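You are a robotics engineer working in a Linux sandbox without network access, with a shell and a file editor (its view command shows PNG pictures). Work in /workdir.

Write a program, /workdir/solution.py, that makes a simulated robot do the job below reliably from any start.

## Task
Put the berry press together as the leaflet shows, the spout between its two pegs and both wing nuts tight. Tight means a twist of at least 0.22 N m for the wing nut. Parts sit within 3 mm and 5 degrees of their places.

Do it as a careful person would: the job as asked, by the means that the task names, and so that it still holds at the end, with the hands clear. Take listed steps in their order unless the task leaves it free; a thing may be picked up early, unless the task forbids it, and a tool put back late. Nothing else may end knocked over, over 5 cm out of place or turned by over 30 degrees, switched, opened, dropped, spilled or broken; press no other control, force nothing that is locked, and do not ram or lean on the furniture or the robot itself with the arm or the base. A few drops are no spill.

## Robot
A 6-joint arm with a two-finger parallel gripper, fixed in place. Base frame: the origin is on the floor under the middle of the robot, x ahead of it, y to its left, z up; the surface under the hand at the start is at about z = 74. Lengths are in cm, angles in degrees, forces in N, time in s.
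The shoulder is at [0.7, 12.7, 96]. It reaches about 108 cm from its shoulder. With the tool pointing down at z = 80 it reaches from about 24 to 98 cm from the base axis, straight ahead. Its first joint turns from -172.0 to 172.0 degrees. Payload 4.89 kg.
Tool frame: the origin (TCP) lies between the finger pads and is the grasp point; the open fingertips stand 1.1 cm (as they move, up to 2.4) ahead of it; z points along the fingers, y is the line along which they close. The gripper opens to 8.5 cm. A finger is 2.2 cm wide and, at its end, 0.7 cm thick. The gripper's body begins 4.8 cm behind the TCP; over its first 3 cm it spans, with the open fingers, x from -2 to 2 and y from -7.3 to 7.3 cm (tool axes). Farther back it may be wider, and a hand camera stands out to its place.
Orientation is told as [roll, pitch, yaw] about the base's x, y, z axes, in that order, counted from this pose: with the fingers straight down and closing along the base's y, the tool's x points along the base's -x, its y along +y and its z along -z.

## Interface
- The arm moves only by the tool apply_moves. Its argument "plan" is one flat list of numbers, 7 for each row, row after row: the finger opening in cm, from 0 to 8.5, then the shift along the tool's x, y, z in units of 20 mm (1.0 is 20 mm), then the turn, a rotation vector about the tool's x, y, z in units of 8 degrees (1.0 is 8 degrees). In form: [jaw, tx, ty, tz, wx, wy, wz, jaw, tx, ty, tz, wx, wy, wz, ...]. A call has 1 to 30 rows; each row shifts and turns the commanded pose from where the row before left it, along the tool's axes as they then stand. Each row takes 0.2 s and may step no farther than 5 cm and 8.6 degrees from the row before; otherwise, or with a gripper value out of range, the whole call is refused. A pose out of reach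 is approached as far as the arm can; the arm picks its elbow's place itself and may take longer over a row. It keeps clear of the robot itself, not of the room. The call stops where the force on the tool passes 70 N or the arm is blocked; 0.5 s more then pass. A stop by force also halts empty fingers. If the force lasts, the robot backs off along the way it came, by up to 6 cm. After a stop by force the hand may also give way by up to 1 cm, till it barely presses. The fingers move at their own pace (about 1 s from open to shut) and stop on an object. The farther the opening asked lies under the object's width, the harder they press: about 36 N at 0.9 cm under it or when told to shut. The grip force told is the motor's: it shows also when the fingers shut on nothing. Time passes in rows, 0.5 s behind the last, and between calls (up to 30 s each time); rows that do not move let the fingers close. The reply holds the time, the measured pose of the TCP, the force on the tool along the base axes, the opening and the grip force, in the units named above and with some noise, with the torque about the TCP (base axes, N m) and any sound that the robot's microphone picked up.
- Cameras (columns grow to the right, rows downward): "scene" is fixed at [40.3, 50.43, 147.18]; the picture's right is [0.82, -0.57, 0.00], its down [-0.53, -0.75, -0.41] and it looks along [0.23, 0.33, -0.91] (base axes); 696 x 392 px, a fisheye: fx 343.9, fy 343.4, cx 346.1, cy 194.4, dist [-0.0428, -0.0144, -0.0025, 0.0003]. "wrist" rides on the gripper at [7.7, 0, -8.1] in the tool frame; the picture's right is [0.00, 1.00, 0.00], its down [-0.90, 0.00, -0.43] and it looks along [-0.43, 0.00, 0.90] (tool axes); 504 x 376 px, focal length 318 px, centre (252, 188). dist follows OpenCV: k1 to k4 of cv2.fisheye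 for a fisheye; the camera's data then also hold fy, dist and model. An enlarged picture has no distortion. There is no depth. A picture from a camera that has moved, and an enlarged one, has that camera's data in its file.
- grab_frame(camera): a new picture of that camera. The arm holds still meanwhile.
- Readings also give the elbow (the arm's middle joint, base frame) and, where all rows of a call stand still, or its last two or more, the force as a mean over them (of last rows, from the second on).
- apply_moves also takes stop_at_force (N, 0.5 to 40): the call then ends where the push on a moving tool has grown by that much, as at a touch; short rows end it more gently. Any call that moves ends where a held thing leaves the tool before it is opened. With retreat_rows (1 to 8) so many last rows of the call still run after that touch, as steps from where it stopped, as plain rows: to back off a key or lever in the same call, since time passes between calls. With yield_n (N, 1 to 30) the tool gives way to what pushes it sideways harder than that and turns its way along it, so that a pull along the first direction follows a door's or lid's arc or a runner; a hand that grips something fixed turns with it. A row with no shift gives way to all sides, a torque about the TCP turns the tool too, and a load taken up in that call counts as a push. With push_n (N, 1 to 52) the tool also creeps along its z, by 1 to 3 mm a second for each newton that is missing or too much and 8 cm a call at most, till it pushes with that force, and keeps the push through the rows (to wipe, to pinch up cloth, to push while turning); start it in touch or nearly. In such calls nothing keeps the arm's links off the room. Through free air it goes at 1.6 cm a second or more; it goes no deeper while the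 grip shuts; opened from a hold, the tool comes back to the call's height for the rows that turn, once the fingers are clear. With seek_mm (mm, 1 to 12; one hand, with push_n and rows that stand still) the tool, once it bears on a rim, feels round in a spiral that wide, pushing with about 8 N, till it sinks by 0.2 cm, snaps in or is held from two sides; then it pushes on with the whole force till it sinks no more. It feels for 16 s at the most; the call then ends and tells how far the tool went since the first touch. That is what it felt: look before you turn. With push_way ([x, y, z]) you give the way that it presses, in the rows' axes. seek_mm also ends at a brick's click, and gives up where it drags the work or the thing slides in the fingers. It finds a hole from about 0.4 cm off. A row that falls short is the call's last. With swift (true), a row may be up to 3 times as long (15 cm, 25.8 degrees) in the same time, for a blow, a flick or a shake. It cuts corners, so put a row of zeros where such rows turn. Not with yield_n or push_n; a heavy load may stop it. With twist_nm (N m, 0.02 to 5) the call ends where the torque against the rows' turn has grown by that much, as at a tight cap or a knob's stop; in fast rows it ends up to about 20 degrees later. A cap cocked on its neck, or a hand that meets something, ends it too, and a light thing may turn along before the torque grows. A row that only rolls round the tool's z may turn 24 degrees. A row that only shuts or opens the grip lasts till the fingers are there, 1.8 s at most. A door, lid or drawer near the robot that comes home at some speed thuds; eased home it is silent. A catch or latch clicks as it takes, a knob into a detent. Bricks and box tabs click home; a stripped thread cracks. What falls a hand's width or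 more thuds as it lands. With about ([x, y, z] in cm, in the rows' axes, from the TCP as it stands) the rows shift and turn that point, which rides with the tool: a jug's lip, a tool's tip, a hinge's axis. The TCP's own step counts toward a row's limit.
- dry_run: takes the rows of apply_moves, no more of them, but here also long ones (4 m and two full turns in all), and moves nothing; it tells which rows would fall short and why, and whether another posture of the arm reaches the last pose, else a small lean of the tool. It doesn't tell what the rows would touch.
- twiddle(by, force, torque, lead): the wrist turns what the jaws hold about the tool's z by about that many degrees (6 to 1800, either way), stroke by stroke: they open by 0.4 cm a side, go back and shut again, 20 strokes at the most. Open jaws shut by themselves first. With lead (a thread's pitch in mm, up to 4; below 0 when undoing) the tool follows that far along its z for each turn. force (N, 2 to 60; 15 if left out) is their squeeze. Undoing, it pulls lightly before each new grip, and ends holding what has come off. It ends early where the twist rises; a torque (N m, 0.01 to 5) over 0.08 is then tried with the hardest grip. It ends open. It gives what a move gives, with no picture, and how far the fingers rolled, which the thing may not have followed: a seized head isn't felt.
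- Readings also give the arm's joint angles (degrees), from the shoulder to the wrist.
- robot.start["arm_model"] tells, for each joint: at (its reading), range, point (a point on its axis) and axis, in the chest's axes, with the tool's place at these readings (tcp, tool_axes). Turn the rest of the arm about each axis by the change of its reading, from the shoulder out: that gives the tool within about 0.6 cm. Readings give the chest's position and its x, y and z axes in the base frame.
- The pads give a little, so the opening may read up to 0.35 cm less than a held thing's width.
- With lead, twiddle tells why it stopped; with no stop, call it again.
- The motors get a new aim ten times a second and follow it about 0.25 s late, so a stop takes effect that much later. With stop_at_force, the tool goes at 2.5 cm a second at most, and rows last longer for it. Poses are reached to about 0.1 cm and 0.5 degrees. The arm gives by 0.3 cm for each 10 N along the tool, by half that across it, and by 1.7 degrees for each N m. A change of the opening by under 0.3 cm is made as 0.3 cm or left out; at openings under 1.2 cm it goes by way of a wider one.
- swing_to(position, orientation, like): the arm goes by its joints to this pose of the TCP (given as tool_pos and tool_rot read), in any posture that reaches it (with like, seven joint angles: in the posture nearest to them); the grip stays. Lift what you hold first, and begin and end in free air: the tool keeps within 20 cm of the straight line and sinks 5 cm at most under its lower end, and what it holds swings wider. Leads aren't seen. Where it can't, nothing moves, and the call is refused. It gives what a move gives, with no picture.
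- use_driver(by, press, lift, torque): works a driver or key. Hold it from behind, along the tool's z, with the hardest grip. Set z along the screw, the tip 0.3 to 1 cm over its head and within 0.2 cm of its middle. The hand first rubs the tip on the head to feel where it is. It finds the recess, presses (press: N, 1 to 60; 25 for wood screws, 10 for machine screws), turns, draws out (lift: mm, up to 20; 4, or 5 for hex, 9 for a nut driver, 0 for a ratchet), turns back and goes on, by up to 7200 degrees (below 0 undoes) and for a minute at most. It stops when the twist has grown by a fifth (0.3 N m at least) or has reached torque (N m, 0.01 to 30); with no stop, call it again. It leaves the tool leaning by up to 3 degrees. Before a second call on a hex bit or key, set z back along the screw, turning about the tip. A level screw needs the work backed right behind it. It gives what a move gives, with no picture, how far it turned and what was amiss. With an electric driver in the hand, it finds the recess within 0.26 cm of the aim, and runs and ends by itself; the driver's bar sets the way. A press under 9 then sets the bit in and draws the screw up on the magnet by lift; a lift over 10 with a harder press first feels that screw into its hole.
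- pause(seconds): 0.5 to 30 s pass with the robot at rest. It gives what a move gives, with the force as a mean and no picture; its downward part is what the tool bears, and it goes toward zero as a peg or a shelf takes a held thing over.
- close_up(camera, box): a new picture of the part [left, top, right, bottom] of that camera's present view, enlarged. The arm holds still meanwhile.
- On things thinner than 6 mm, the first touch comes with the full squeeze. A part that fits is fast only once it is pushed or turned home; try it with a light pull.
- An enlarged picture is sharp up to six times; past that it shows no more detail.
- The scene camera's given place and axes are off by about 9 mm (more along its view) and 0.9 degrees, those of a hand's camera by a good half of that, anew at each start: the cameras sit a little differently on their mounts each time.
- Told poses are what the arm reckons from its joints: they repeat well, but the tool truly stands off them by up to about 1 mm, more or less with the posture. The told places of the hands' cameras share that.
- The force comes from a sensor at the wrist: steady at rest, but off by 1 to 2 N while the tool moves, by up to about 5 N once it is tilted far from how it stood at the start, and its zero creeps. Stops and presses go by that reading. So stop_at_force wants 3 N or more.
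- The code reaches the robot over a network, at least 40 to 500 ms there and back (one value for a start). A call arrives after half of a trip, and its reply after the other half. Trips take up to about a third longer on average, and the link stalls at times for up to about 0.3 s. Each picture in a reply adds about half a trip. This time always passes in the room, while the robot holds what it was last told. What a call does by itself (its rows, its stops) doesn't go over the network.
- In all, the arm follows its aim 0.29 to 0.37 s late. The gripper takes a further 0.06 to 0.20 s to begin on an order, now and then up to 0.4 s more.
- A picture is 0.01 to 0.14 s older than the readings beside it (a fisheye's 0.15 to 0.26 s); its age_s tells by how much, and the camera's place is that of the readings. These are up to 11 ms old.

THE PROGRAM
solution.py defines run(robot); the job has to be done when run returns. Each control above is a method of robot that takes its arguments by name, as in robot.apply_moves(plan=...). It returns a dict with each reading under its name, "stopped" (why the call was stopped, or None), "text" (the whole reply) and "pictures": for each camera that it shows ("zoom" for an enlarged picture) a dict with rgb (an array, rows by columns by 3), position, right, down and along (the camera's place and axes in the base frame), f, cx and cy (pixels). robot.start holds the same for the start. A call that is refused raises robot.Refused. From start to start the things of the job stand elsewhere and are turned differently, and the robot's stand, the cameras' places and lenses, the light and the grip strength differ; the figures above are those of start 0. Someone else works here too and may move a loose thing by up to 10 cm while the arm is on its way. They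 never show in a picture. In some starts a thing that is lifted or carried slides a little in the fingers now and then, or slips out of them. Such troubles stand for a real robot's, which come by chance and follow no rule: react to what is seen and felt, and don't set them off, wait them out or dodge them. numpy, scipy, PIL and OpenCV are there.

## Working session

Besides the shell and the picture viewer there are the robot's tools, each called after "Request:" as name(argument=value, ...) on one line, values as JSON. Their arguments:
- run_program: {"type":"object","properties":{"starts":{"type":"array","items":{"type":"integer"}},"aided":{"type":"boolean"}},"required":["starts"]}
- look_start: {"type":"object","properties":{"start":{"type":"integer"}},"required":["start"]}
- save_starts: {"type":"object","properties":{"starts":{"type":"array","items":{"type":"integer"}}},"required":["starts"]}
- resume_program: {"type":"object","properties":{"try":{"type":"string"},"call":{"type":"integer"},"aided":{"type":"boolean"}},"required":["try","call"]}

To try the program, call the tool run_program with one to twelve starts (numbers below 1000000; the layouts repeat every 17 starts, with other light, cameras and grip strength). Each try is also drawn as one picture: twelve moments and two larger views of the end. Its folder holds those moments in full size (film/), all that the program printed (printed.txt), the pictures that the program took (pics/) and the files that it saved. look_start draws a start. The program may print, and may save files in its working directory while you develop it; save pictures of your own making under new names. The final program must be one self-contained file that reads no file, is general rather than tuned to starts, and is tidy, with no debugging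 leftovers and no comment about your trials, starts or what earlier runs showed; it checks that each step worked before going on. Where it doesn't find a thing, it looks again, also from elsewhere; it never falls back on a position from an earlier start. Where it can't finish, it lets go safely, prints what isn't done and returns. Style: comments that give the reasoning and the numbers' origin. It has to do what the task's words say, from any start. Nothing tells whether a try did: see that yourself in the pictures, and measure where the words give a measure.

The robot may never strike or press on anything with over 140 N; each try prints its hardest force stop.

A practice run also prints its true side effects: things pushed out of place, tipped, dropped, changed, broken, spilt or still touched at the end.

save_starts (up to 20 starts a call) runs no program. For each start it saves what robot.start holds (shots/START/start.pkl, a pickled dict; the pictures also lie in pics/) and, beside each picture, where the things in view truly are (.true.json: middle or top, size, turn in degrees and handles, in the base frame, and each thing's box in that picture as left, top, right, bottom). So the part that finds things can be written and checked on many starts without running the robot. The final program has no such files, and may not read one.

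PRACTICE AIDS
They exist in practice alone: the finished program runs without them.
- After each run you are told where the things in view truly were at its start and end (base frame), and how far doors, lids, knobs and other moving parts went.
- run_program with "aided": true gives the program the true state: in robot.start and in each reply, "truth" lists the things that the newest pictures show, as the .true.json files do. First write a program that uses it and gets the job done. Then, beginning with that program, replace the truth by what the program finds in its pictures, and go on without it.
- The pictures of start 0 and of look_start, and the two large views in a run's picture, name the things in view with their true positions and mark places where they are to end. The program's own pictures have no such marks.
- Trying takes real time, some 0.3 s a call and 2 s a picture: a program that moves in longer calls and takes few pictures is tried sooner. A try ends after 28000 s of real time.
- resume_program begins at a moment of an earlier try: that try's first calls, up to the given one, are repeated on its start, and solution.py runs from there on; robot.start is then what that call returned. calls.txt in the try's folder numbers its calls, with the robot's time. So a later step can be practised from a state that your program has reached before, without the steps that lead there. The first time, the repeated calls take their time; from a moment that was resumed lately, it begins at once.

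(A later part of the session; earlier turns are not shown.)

View /workdir/tmp/m.png

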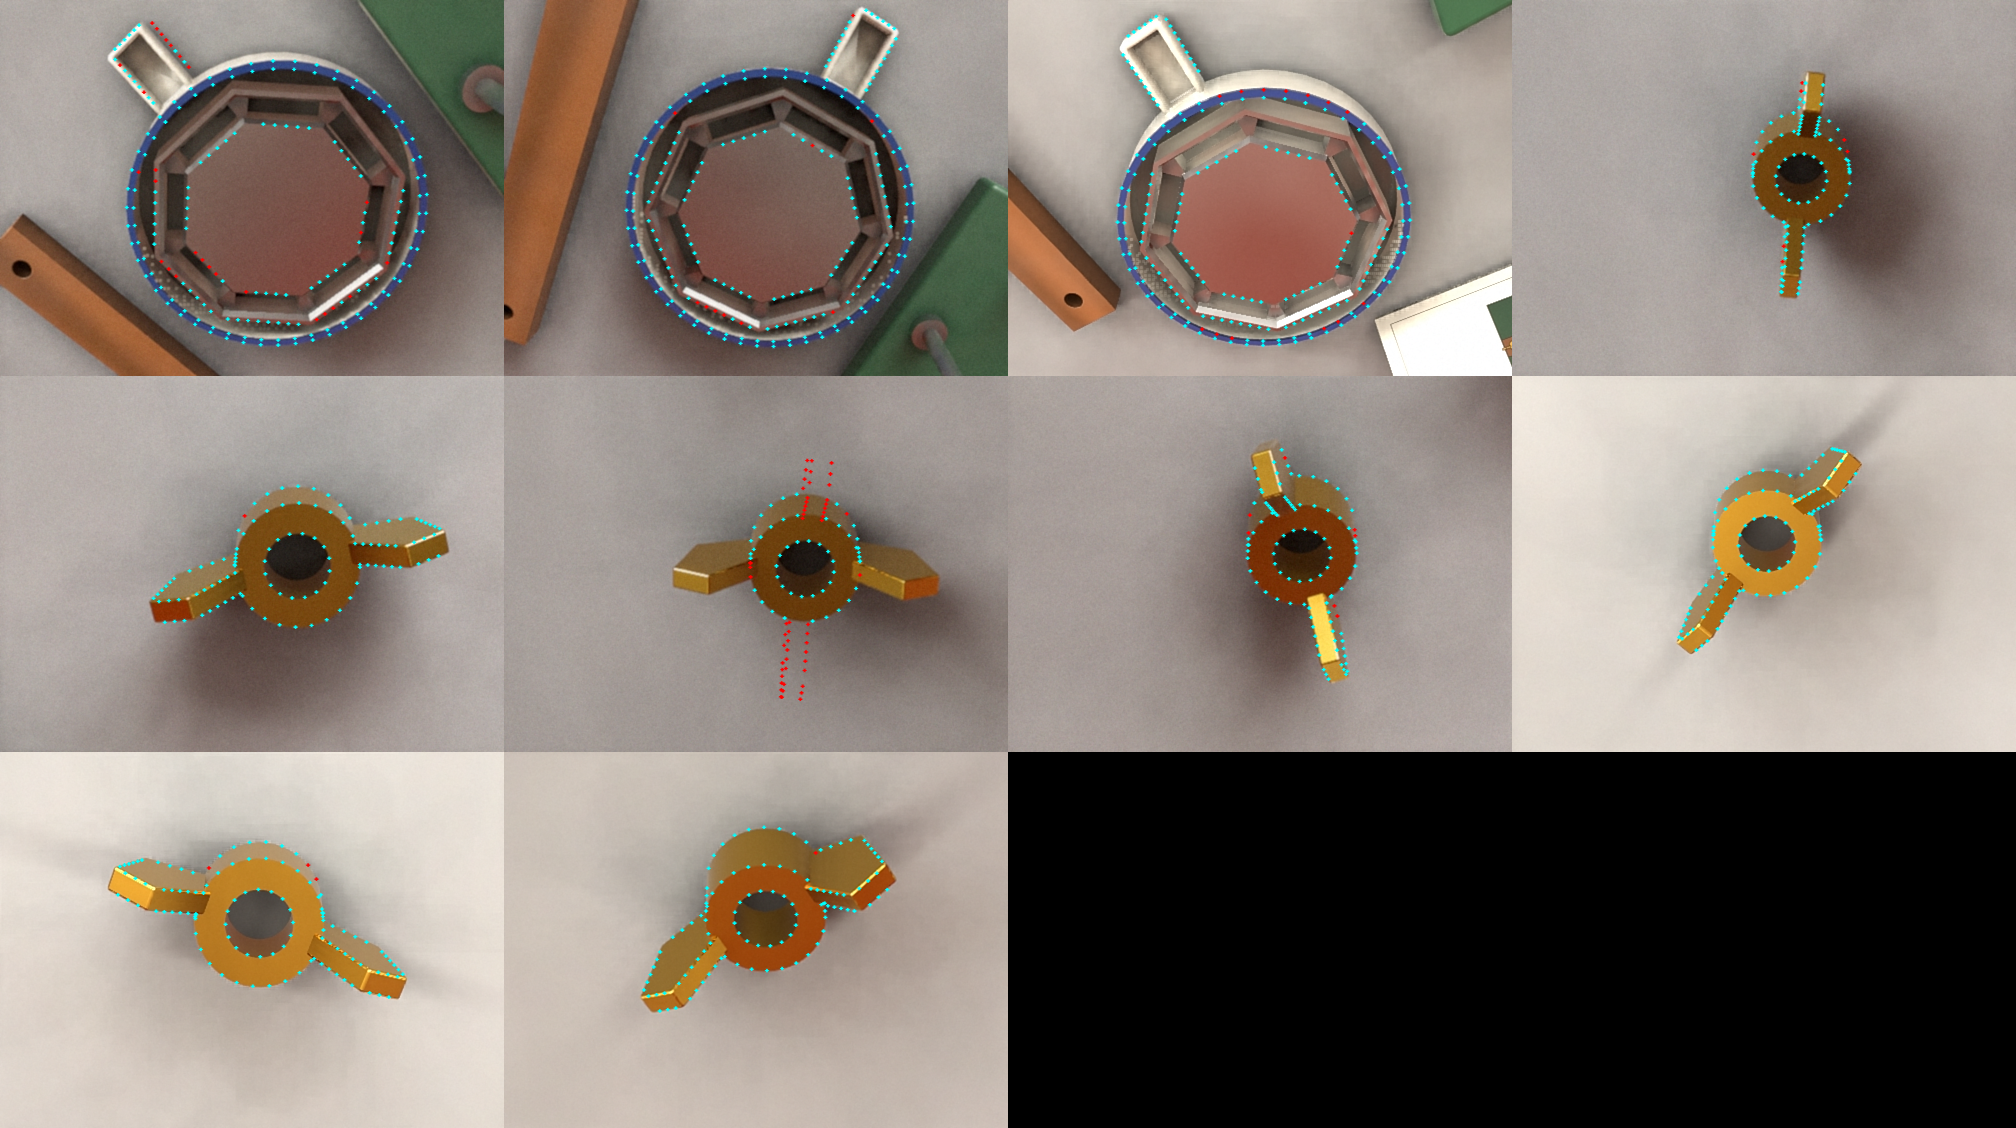

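```bash
cd /workdir; cat build.sh; wc -l src/*.py dev/*.py tmp/t_*.py; cat src/1_geometry.py src/2_shapes.py
```

```text
#!/bin/bash
# ./build.sh [extra files...] : concatenates the sources (and development extras) into solution.py
cd /workdir; cat src/[0-9]_*.py "$@" > solution.py
  101 src/1_geometry.py
  216 src/2_shapes.py
  272 src/3_arm.py
  269 src/4_eye.py
   43 dev/collect.py
   40 tmp/t_cal.py
   22 tmp/t_cal2.py
    4 tmp/t_cal3.py
   17 tmp/t_col.py
   15 tmp/t_ik.py
   19 tmp/t_parts.py
   11 tmp/t_x.py
 1029 total
"""Puts the berry press together: pan, eight staves, hoop, ram, beam and two wing nuts.

Lengths are in cm, angles in degrees, and poses are 4 x 4 matrices in the robot's base frame.
Everything is found with the wrist camera: first roughly by colour, then to a few tenths of a
millimetre by fitting the edges of the parts' known shapes to the pictures.
"""
from itertools import product

import cv2
import numpy as np
from scipy.ndimage import gaussian_filter1d, maximum_filter1d

TABLE = 74.0                                  # height of the work surface, as the task gives it
EX, EY, UP = np.eye(3)


class Setback(Exception):
    """A step went wrong in a way that another attempt may mend."""


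# ---------------------------------------------------------------------------------------------
# Poses
# ---------------------------------------------------------------------------------------------

def norm(v):
    return np.linalg.norm(v, axis=-1)


def unit(v):
    return v / np.maximum(norm(v), 1e-9)[..., None]


def wrap(angle, period=360.0):
    return (angle + period / 2) % period - period / 2


def along(angle):
    """The level unit vector at that bearing."""
    return np.array([np.cos(np.radians(angle)), np.sin(np.radians(angle)), 0.0])


def bearing(v):
    return np.degrees(np.arctan2(v[1], v[0]))


def shift(v):
    pose = np.eye(4)
    pose[:3, 3] = v
    return pose


def turn(vector):
    """The pose that turns about the origin by a rotation vector."""
    pose = np.eye(4)
    pose[:3, :3] = cv2.Rodrigues(np.radians(np.asarray(vector, float)))[0]
    return pose


def rotvec(pose):
    """The rotation vector of a pose; exact for small turns too."""
    r = pose[:3, :3]
    axis = np.array([r[2, 1] - r[1, 2], r[0, 2] - r[2, 0], r[1, 0] - r[0, 1]]) / 2
    if norm(axis) < 1e-6 and np.trace(r) < 0:
        return np.degrees(cv2.Rodrigues(r)[0].ravel())
    return unit(axis) * np.degrees(np.arctan2(norm(axis), (np.trace(r) - 1) / 2))


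def flat(x, y, z, yaw=0.0):
    return shift([x, y, z]) @ turn(UP * yaw)


def place(pose):
    return pose[:3, 3]


def yaw_of(pose):
    return bearing(pose[:3, 0])


def tilt_of(pose):
    return np.degrees(np.arccos(np.clip(pose[2, 2], -1, 1)))


def moved(pose, points):
    return np.asarray(points, float) @ pose[:3, :3].T + pose[:3, 3]


def at(point, pose):
    """The same orientation at another place."""
    return shift(point - place(pose)) @ pose


inv = np.linalg.inv
DOWN = np.diag([-1.0, 1.0, -1.0, 1.0])        # the tool at zero roll, pitch and yaw


def tool_pose(x, y, z, yaw=0.0, lean=0.0):
    """Fingers down, closing across the yaw; a positive lean points them ahead along the yaw."""
    return flat(x, y, z, yaw) @ DOWN @ turn(-EY * lean)


# ---------------------------------------------------------------------------------------------
# Shapes. All sizes were measured on the parts, from many pictures, to about 0.2 mm.
# Each shape has its origin in the middle of its foot.
# ---------------------------------------------------------------------------------------------

PLATE_TOP = 2.6
ROD_X, ROD_TOP = 10.4, 21.6
PEGS = [(s * x, y) for s in (1, -1) for x, y in ((6.15, 6.15), (7.12, -4.99), (1.7, -8.94))]
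POCKET_RADIUS, POCKET_FLOOR = 5.7, 0.4
STAVE_LENGTH = 11.0
HOLDER_SLOTS = [flat(x, y, 0.8, 90) for x in (-7.5, -2.5, 2.5, 7.5) for y in (-3.4, 3.4)]
HOOP_SEAT = 9.0                               # the hoop's foot over the staves' feet
RAM_SEAT, RAM_HEIGHT = 2.24, 12.0             # the ram stands on the pan's middle plate
BEAM_HEIGHT = 2.2
WING = [(1.05, 0.29), (2.055, 0.66), (2.474, 2.075), (1.784, 2.45), (0.9, 1.35)]


def polygon(sides, apothem, x=0.0, y=0.0):
    """Corners of a regular polygon that has a flat towards +x."""
    radius = apothem / np.cos(np.pi / sides)
    return [[x, y] + radius * along((k + 0.5) * 360 / sides)[:2] for k in range(sides)]


def rectangle(half_x, half_y, x=0.0, y=0.0):
    return [(x + half_x * i, y + half_y * j) for i, j in ((1, -1), (1, 1), (-1, 1), (-1, -1))]


class Shape:
    """A part as convex solids (for collisions and hidden lines) and as points on its edges.

    An edge point is a row of: place, direction, the normals of the two faces that meet there,
    the radius by which the edge is rounded, and whether it shows when both faces are seen.
    A point with no faces lies on the axis of a rod and stands for one side of its outline.
    """

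    def __init__(self):
        self.solids, self.corners, self.edges = [], [], np.zeros((0, 14))

    def solid(self, outline, low, high, pose=np.eye(4)):
        outline = np.array(outline, float)
        sides = unit(np.roll(outline, -1, 0) - outline)
        normals = np.vstack([np.c_[sides[:, 1], -sides[:, 0], 0 * sides[:, 0]], UP, -UP])
        offsets = np.r_[(normals[:-2, :2] * outline).sum(1), high, -low]
        self.solids.append(np.c_[normals, -offsets] @ inv(pose))
        self.corners.append(moved(pose, [(*p, z) for z in (low, high) for p in outline]))

    def line(self, a, b, face1, face2, radius=0.0, crease=False, spacing=0.7):
        a, b = np.array(a, float), np.array(b, float)
        count = max(2, round(norm(b - a) / spacing))
        rows = [[*(a + (b - a) * (k + 1) / (count + 1)), *unit(b - a), *face1, *face2, radius,
                 crease] for k in range(count)]
        self.edges = np.vstack([self.edges, rows])

    def circle(self, x, y, z, radius, up=1, out=1, crease=False, count=32):
        rows = [[*([x, y, z] + radius * e), *np.cross(UP, e), *(e * out), *(UP * up), 0, crease]
                for e in map(along, np.arange(count) * 360 / count)]
        self.edges = np.vstack([self.edges, rows])

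    def rod(self, x, y, low, high, radius, spacing=1.0):
        for side in (1, -1):
            self.line([x, y, low], [x, y, high], 0 * UP, 0 * UP, side * radius, spacing=spacing)

    def octagon(self, z, apothem, up=1, out=1, crease=False, half=None):
        half = half or apothem * np.tan(np.pi / 8)
        for e in map(along, range(0, 360, 45)):
            middle, side = e * apothem + UP * z, np.cross(UP, e) * half
            self.line(middle - side, middle + side, e * out, UP * up, 0, crease)

    def box(self, middle, half, radius=0.0, crease=False, spacing=0.7):
        self.solid(rectangle(*half[:2], *middle[:2]), middle[2] - half[2], middle[2] + half[2])
        for i, s, t in product(range(3), (1, -1), (1, -1)):
            way, face1, face2 = np.roll(np.eye(3), -i, 0) * [[1], [s], [t]]
            centre, reach = middle + (face1 + face2) * half, way * (half[i] - radius)
            self.line(centre - reach, centre + reach, face1, face2, radius, crease, spacing)


def base_shape():
    shape = Shape()
    shape.box([0, 0, PLATE_TOP / 2], [12.5, 9.5, PLATE_TOP / 2], 0.3, spacing=0.8)
    shape.edges = shape.edges[shape.edges[:, 2] > 0]     # its shadow blurs the plate's foot
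    for x in (ROD_X, -ROD_X):
        shape.solid(polygon(8, 0.46, x), PLATE_TOP, ROD_TOP)
        shape.rod(x, 0, 4, 15.5, 0.5)
        shape.rod(x, 0, 16.5, ROD_TOP - 0.2, 0.5, spacing=0.6)
        shape.circle(x, 0, 3.43, 1.1, crease=True, count=14)
        shape.circle(x, 0, ROD_TOP, 0.4, crease=True, count=10)
    return shape


def pan_shape():
    """The spout points along -y; the pockets lie between the two octagons."""
    shape = Shape()
    shape.solid(polygon(24, 8.1), 0, 2.2)
    shape.solid(rectangle(1.2, 1.9, 0, -10), 0, 1.35)
    shape.circle(0, 0, 2.85, 8.22, crease=True, count=48)
    shape.circle(0, 0, 2.85, 7.85, out=-1, crease=True, count=48)
    shape.octagon(2.62, 6.7)
    shape.octagon(2.24, 4.95, crease=True, half=1.8)
    for z, up in ((1.35, UP), (0, -UP)):
        shape.line([-1.2, -11.9, z], [1.2, -11.9, z], -EY, up, spacing=0.4)
        for side in (EX, -EX):
            shape.line(side * 1.2 + [0, -11.9, z], side * 1.2 + [0, -8.4, z], side, up,
                       spacing=0.4)
    return shape


def stave_shape():
    shape = Shape()
    shape.box([0, 0, STAVE_LENGTH / 2], [1.9, 0.5, STAVE_LENGTH / 2], 0.15, spacing=0.3)
    return shape


def holder_shape():
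    shape = Shape()
    shape.box([0, 0, 0.4], [9.5, 6.0, 0.4])
    shape.solid(rectangle(8.8, 5.8), 0.8, 2.8)
    return shape


def hoop_shape():
    shape = Shape()
    for yaw in range(0, 360, 45):
        wall = [(5.35, -2.216), (6.65, -2.755), (6.65, 2.755), (5.35, 2.216)]
        shape.solid(wall, 2.0, 2.3, turn(UP * yaw))
        shape.solid(rectangle(0.2, 2.6, 6.45), 0, 2.0, turn(UP * yaw))
    shape.octagon(2.3, 6.65)
    shape.octagon(0, 6.65, up=-1)
    shape.octagon(2.3, 5.35, out=-1)
    shape.octagon(2.0, 5.35, up=-1, out=-1)
    return shape


def ram_shape():
    shape = Shape()
    shape.solid(polygon(24, 4.88), 0, 1.83)
    shape.solid(polygon(16, 1.57), 1.83, RAM_HEIGHT)
    shape.circle(0, 0, 1.83, 4.92, count=48)
    shape.circle(0, 0, 0, 4.92, up=-1, count=48)
    shape.circle(0, 0, RAM_HEIGHT, 1.6, crease=True, count=24)
    shape.rod(0, 0, 2.2, RAM_HEIGHT, 1.6, spacing=0.5)
    return shape


def beam_shape():
    shape = Shape()
    shape.box([0, 0, BEAM_HEIGHT / 2], [12.4, 1.8, BEAM_HEIGHT / 2], 0.1, spacing=0.5)
    for x in (ROD_X, -ROD_X):
        shape.circle(x, 0, BEAM_HEIGHT, 0.57, out=-1, crease=True, count=20)
    return shape


def nut_shape():
    """The wings stand along x."""
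    shape = Shape()
    shape.solid(polygon(16, 1.03), 0, 1.33)
    shape.circle(0, 0, 1.33, 1.05, crease=True, count=24)
    shape.circle(0, 0, 0, 1.05, up=-1, count=24)
    shape.circle(0, 0, 1.33, 0.55, out=-1, crease=True, count=16)
    shape.rod(0, 0, 0, 1.33, 1.05, spacing=0.3)
    for yaw in (0, 180):
        upright = turn(UP * yaw) @ turn(EX * 90)
        shape.solid(WING, -0.18, 0.18, upright)
        for a, b, side in ((WING[k], WING[k + 1], s) for k in range(4) for s in (1, -1)):
            rim = unit(moved(upright, [b[1] - a[1], a[0] - b[0], 0]))
            shape.line(*moved(upright, [(*a, side * 0.18), (*b, side * 0.18)]), rim,
                       moved(upright, UP * side), crease=True, spacing=0.25)
    return shape


def leaflet_shape():
    """A card that leans back on a prop; its printed side faces -y."""
    shape = Shape()
    shape.solid([(-9.65, 0), (9.65, 0), (0, 26.5)], -21, 21, turn(UP * 90) @ turn(EX * 90))
    return shape


BASE, PAN, STAVE, HOLDER = base_shape(), pan_shape(), stave_shape(), holder_shape()
HOOP, RAM, BEAM, NUT = hoop_shape(), ram_shape(), beam_shape(), nut_shape()
LEAFLET = leaflet_shape()


class Thing:
    """One object in the room, at the pose where it is believed to be."""

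    def __init__(self, name, shape, pose):
        self.name, self.shape, self.pose = name, shape, pose

    def planes(self):
        back = inv(self.pose)
        return [solid @ back for solid in self.shape.solids]


class Solids:
    """Many convex solids in one array, for quick tests of distance and of sight."""

    def __init__(self, solids):
        self.planes = np.vstack(solids)
        self.starts = np.cumsum([0] + [len(solid) for solid in solids[:-1]])

    def heights(self, points):
        return points @ self.planes[:, :3].T + self.planes[:, 3]

    def distance(self, points):
        """How far each point is from the nearest solid; it errs short off corners."""
        return np.maximum.reduceat(self.heights(points), self.starts, 1).min(1)

    def hide(self, points, eye, shrink):
        """Which points the solids, made smaller by shrink, hide from the eye."""
        here, there = self.heights(points) + shrink, self.heights(eye) + shrink
        crossing = here / np.where(np.abs(here - there) < 1e-9, 1e-9, here - there)
        enter = np.where(here > 0, np.where(there > 0, 2, crossing), 0)
        leave = np.where((here <= 0) & (there > 0), crossing, 1)
        return (np.maximum.reduceat(enter, self.starts, 1)
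                < np.minimum.reduceat(leave, self.starts, 1)).any(1)
```

```bash
cd /workdir; cat src/3_arm.py
```

```text
# ---------------------------------------------------------------------------------------------
# The arm
# ---------------------------------------------------------------------------------------------

CAMERA_AT = np.array([7.7, 0.0, -8.1])        # in the tool frame, from the robot's description
CAMERA_WAY = unit(np.array([-0.43, 0.0, 0.90]))
ROLL_LIMIT = 171.0                            # the last joint ends at 175 degrees
TRAVEL_MARGIN = 1.5                           # room kept round everything on the way


def fingertip(opening):
    """How far the fingertips stand ahead of the TCP; found by touching the table."""
    return np.interp(opening, [0, 2.6, 5, 7, 8.5], [2.46, 2.42, 2.14, 1.66, 1.13])


def hand_balls(opening):
    """Fingers, links, body and camera as rows of x, y, z and radius in the tool frame."""
    half, tip = opening / 2, fingertip(opening)
    side = [(x, half + 0.35, tip - 0.35, 0.35) for x in (-0.8, 0, 0.8)]
    side += [(x, half + 0.7, tip - back, 0.7) for x in (-0.5, 0.5) for back in (1.2, 2.3, 3.4)]
    side += [(0, half + 1.3, tip - 5.0, 1.5), (0, 2.9 + 0.5 * half, -4.6, 1.9),
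             (0, 4.3 + 0.25 * half, -7.0, 2.1)]
    middle = [(0, 0, -7, 2.4), (0, 0, -10.5, 4.3), (0, 0, -14, 4.3), (0, 0, -17.5, 4.5),
              (-4, 0, -12, 2.5), (5.5, 0, -12, 2.2), (8.3, 0, -9.4, 2.4)]
    return np.array(side + [(x, -y, z, r) for x, y, z, r in side] + middle)


def finger_solids(opening):
    """What the fingers hide from the camera, a little enlarged."""
    half, tip = opening / 2, fingertip(opening)
    shape = Shape()
    for s in (1, -1):
        shape.solid(rectangle(1.3, 0.9, 0, s * (half + 0.75)), tip - 4, tip + 0.2)
        shape.solid(rectangle(2.1, 4.0, 0, s * (half + 3.85)), -7.5, tip - 3.3)
    return shape


class Linkage:
    """Closed-form inverse kinematics of the six joints, with lengths from robot.start."""

    def __init__(self, start):
        model = start['arm_model']
        points = np.array(model['point']) + start['chest position']
        across = np.array(model['axis'][1])
        self.root = points[0]
        self.upper_side, self.fore_side, self.wrist_side = (points[[1, 3, 5]] - self.root) @ across
        self.upper = norm(np.cross(points[3] - points[1], across))
        self.fore = norm(np.cross(points[4] - points[3], across))
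        self.wrist = abs((points[6] - points[5]) @ model['axis'][5])
        self.hand = (model['tcp'] - np.array(model['point'][5])) @ model['axis'][6]

    def heading(self, pose):
        """The first joint's angle for a pose of the tool."""
        out = place(pose) - self.hand * pose[:3, 2] - self.root
        return bearing(out) - np.degrees(np.arcsin(min(1, self.wrist_side / norm(out[:2]))))

    def solve(self, pose):
        """The last joint's angle, the spare reach and balls round the links; None out of reach."""
        wrist = place(pose) - self.hand * pose[:3, 2]
        ahead = along(self.heading(pose))
        left = np.cross(UP, ahead)
        spoke = unit(np.cross(pose[:3, 2], left))
        roll = np.degrees(np.arctan2(pose[:3, 1] @ spoke, -pose[:3, 0] @ spoke))
        end = wrist - self.wrist * spoke - self.root
        x, z = end @ ahead, end[2]
        span = np.hypot(x, z)
        spare = self.upper + self.fore - span
        if spare < 0.5 or x < 10:
            return None
        rise = np.arctan2(z, x) + np.arccos((self.upper ** 2 + span ** 2 - self.fore ** 2)
                                            / (2 * self.upper * span))
        if rise > np.radians(112):            # leaning back further, the elbow meets the body
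            return None
        elbow = self.root + self.upper * (np.cos(rise) * ahead + np.sin(rise) * UP)
        fore_end = self.root + x * ahead + z * UP
        links = [(self.root + self.upper_side * left, elbow + self.upper_side * left, 8),
                 (elbow + self.fore_side * left, fore_end + self.fore_side * left, 10),
                 (fore_end, fore_end + self.wrist_side * left, 3),
                 (fore_end + self.wrist_side * left, wrist, 3)]
        centres = np.vstack([np.linspace(a, b, count) for a, b, count in links])
        return roll, spare, np.c_[centres, np.full(len(centres), 6.8)]    # the links' thickness


class Arm:
    """Moves the tool. Rows are steps from the commanded pose, so that pose is tracked here."""

    def __init__(self, robot, things):
        self.robot, self.things = robot, things
        self.linkage = Linkage(robot.start)
        self.reading = robot.start
        self.aim = self.pose
        self.jaw = 8.5
        self.held, self.hold, self.width = None, None, 0.0    # hold: its pose in the tool frame

    @property
    def pose(self):
        roll, pitch, yaw = self.reading['tool_rot']
        return flat(*self.reading['tool_pos'], yaw) @ turn(EY * pitch) @ turn(EX * roll) @ DOWN

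    @property
    def gap(self):
        return self.reading['finger_gap']

    def note(self, reading):
        """Takes in a reply, and notices when the held thing has gone."""
        self.reading = reading
        if self.held is None:
            return
        if self.gap < self.width - 0.45 or 'left the tool' in (reading['stopped'] or ''):
            name, self.held, self.aim = self.held.name, None, self.pose
            raise Setback(f'the {name} slipped out of the fingers')
        self.held.pose = self.pose @ self.hold

    # ----- plain moves

    def line(self, start, goal, step, angle, ease=False):
        """Poses along a straight line, turning the way that the last joint allows."""
        def split(pose):
            axis = np.cross(-UP, pose[:3, 2])
            lean = unit(axis) * np.degrees(np.arctan2(norm(axis), -pose[2, 2]))
            middle = self.linkage.heading(pose)
            yaw = middle + wrap(yaw_of(turn(-lean) @ pose @ DOWN) - middle)
            return np.r_[place(pose), lean, yaw]

        a, b = split(start), split(goal)
        size = max(norm(b[:3] - a[:3]) / step, norm(b[3:] - a[3:]) / angle, 1e-3)
        count = int(np.ceil(1.6 * size + 1 if ease else size))
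        shares = np.arange(1, count + 1) / count
        if ease:                              # the arm lags its aim: stop at corners, not cut them
            shares = (1 - np.cos(np.pi * shares)) / 2
        return [shift(c[:3]) @ turn(c[3:6]) @ turn(UP * c[6]) @ DOWN
                for c in a + np.outer(shares, b - a)]

    def rows(self, path):
        steps = [inv(a) @ b for a, b in zip([self.aim] + path, path)]
        return [float(v) for s in steps for v in (self.jaw, *place(s) / 2, *rotvec(s) / 8)]

    def follow(self, path, **stops):
        """Runs a path; tells whether one of the stops that were asked for ended it."""
        for first in range(0, len(path), 30):
            part = path[first:first + 30]
            reading = self.robot.apply_moves(plan=self.rows(part), **stops)
            self.aim = part[-1]
            self.note(reading)
            if reading['stopped'] or 'out of reach' in reading['text']:
                self.aim = self.pose
                if stops and 'asked' in (reading['stopped'] or ''):
                    return True
                raise Setback(f"the arm stopped short ({reading['stopped'] or 'out of reach'})")
        return False

    def move(self, goal, step=4.4):
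        self.follow(self.line(self.aim, goal, step, 7.8, ease=True))

    def rise(self, height, step=2.0):
        self.move(shift(UP * height) @ self.aim, step)

    def settle(self, goal, within=0.05):
        """Moves to the goal and takes out what the joints' friction leaves of the way."""
        if not np.allclose(goal, self.aim):
            self.move(goal, 2.0)
        for _ in range(3):
            miss = place(goal) - place(self.pose)
            twist = rotvec(goal @ inv(self.pose))
            if norm(miss) < within and norm(twist) < 5 * within:
                break
            self.follow([at(place(self.aim) + miss, turn(twist) @ self.aim)])
            self.aim = goal

    def touch(self, goal, force, step=0.3):
        """Goes slowly towards the goal; tells whether it met something on the way."""
        return self.follow(self.line(self.aim, goal, step, 2.0), stop_at_force=force)

    def grip(self, opening):
        self.jaw = opening
        self.follow([self.aim])

    def let_go(self, opening):
        self.held = None
        self.grip(opening)

    # ----- moves that keep clear of the things

    def obstacles(self, skip=()):
        table = np.array([[0, 0, 1, -TABLE + 2 * TRAVEL_MARGIN]])   # kept off by other means
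        return Solids([table] + [solid for thing in self.things for solid in thing.planes()
                                 if thing is not self.held and thing not in skip])

    def room(self, pose, obstacles, opening, cargo=None):
        """The least distance of arm, hand and cargo from the obstacles; -inf out of reach."""
        solved = self.linkage.solve(pose)
        if solved is None or abs(solved[0]) > ROLL_LIMIT:
            return -np.inf
        hand = hand_balls(opening)
        if cargo is not None:
            hand = np.vstack([hand, cargo])
        balls = np.vstack([solved[2], np.c_[moved(pose, hand[:, :3]), hand[:, 3]]])
        lowest = (balls[:, 2] - balls[:, 3]).min() - TABLE
        room = (obstacles.distance(balls[:, :3]) - balls[:, 3]).min()
        return room if lowest > -0.2 else lowest

    def cargo(self):
        if self.held is None:
            return None
        points = moved(self.hold, self.held.shape.edges[::2, :3])
        return np.c_[points, np.full(len(points), 0.1)]

    def routes(self, goal):
        """Lists of corners from here to the goal, shortest first: straight, or up and over."""
        def above(pose, height, back):
            inward = -unit(place(pose) * [1, 1, 0])
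            return at(np.r_[place(pose)[:2], max(height, pose[2, 3])] + inward * back, pose)

        found = [[goal]]
        heights = np.arange(min(self.aim[2, 3], goal[2, 3]), TABLE + 48, 3.0)
        for height, back1, back2 in product(heights, (0, 7, 16, -7), (0, 7, 16, -7)):
            up, down = above(self.aim, height, back1), above(goal, height, back2)
            if self.linkage.solve(up) is None or self.linkage.solve(down) is None:
                continue
            found.append([up, down, goal])
            if back1 == back2 or 0 in (back1, back2):
                halfway = self.line(up, down, 1e3, 1e3, ease=True)[0]
                for radius in (46, 60):       # round the front of the press, or clear of the body
                    way = along((bearing(place(up)) + bearing(place(down))) / 2) * radius
                    found.append([up, at(way + UP * halfway[2, 3], halfway), down, goal])

        def length(corners):
            points = np.array([place(pose) for pose in [self.aim] + corners])
            return norm(np.diff(points, axis=0)).sum() + 3 * len(corners)
        return sorted(found, key=length)

    def travel(self, goal, step=4.4):
        """Goes to the goal by the shortest of the routes that is clear of all known things."""
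        obstacles, cargo = self.obstacles(), self.cargo()
        opening = max(self.gap, self.jaw)
        near_start = min(TRAVEL_MARGIN, self.room(self.aim, obstacles, opening, cargo) - 0.15)
        near_goal = min(TRAVEL_MARGIN, self.room(goal, obstacles, opening, cargo) - 0.15)
        if not np.isfinite(near_goal):
            raise Setback('a pose is out of reach')
        known = {}

        def clear(a, b):
            key = (a.tobytes(), b.tobytes())
            if key not in known:
                margin = min(near_start if a is self.aim else TRAVEL_MARGIN,
                             near_goal if b is goal else TRAVEL_MARGIN)
                poses = self.line(a, b, 1.5, 6.0)
                known[key] = all(self.room(pose, obstacles, opening, cargo) >= margin
                                 for pose in poses[::5] + poses)
            return known[key]

        for corners in self.routes(goal):
            legs = [(a, b) for a, b in zip([self.aim] + corners, corners)
                    if not np.allclose(a, b, atol=1e-3)]
            if not all(clear(a, b) for a, b in legs):
                continue
            path = [pose for a, b in legs for pose in self.line(a, b, step, 7.8, ease=True)]
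            sparse = path[::-(len(path) // 30 + 1)][::-1]
            if not path or 'fall short' not in self.robot.dry_run(plan=self.rows(sparse))['text']:
                self.follow(path)
                return
        raise Setback('there is no clear way for the arm')


def viewing_pose(target, distance, yaw, lean=0.0):
    """The tool pose that has the target in the middle of the part of the picture that the
    fingers leave free, which lies 12 degrees over the camera's axis."""
    pose = tool_pose(0, 0, 0, yaw, lean)
    way = moved(pose @ turn(EY * 12), CAMERA_WAY)
    return at(target - way * distance - moved(pose, CAMERA_AT), pose)
```

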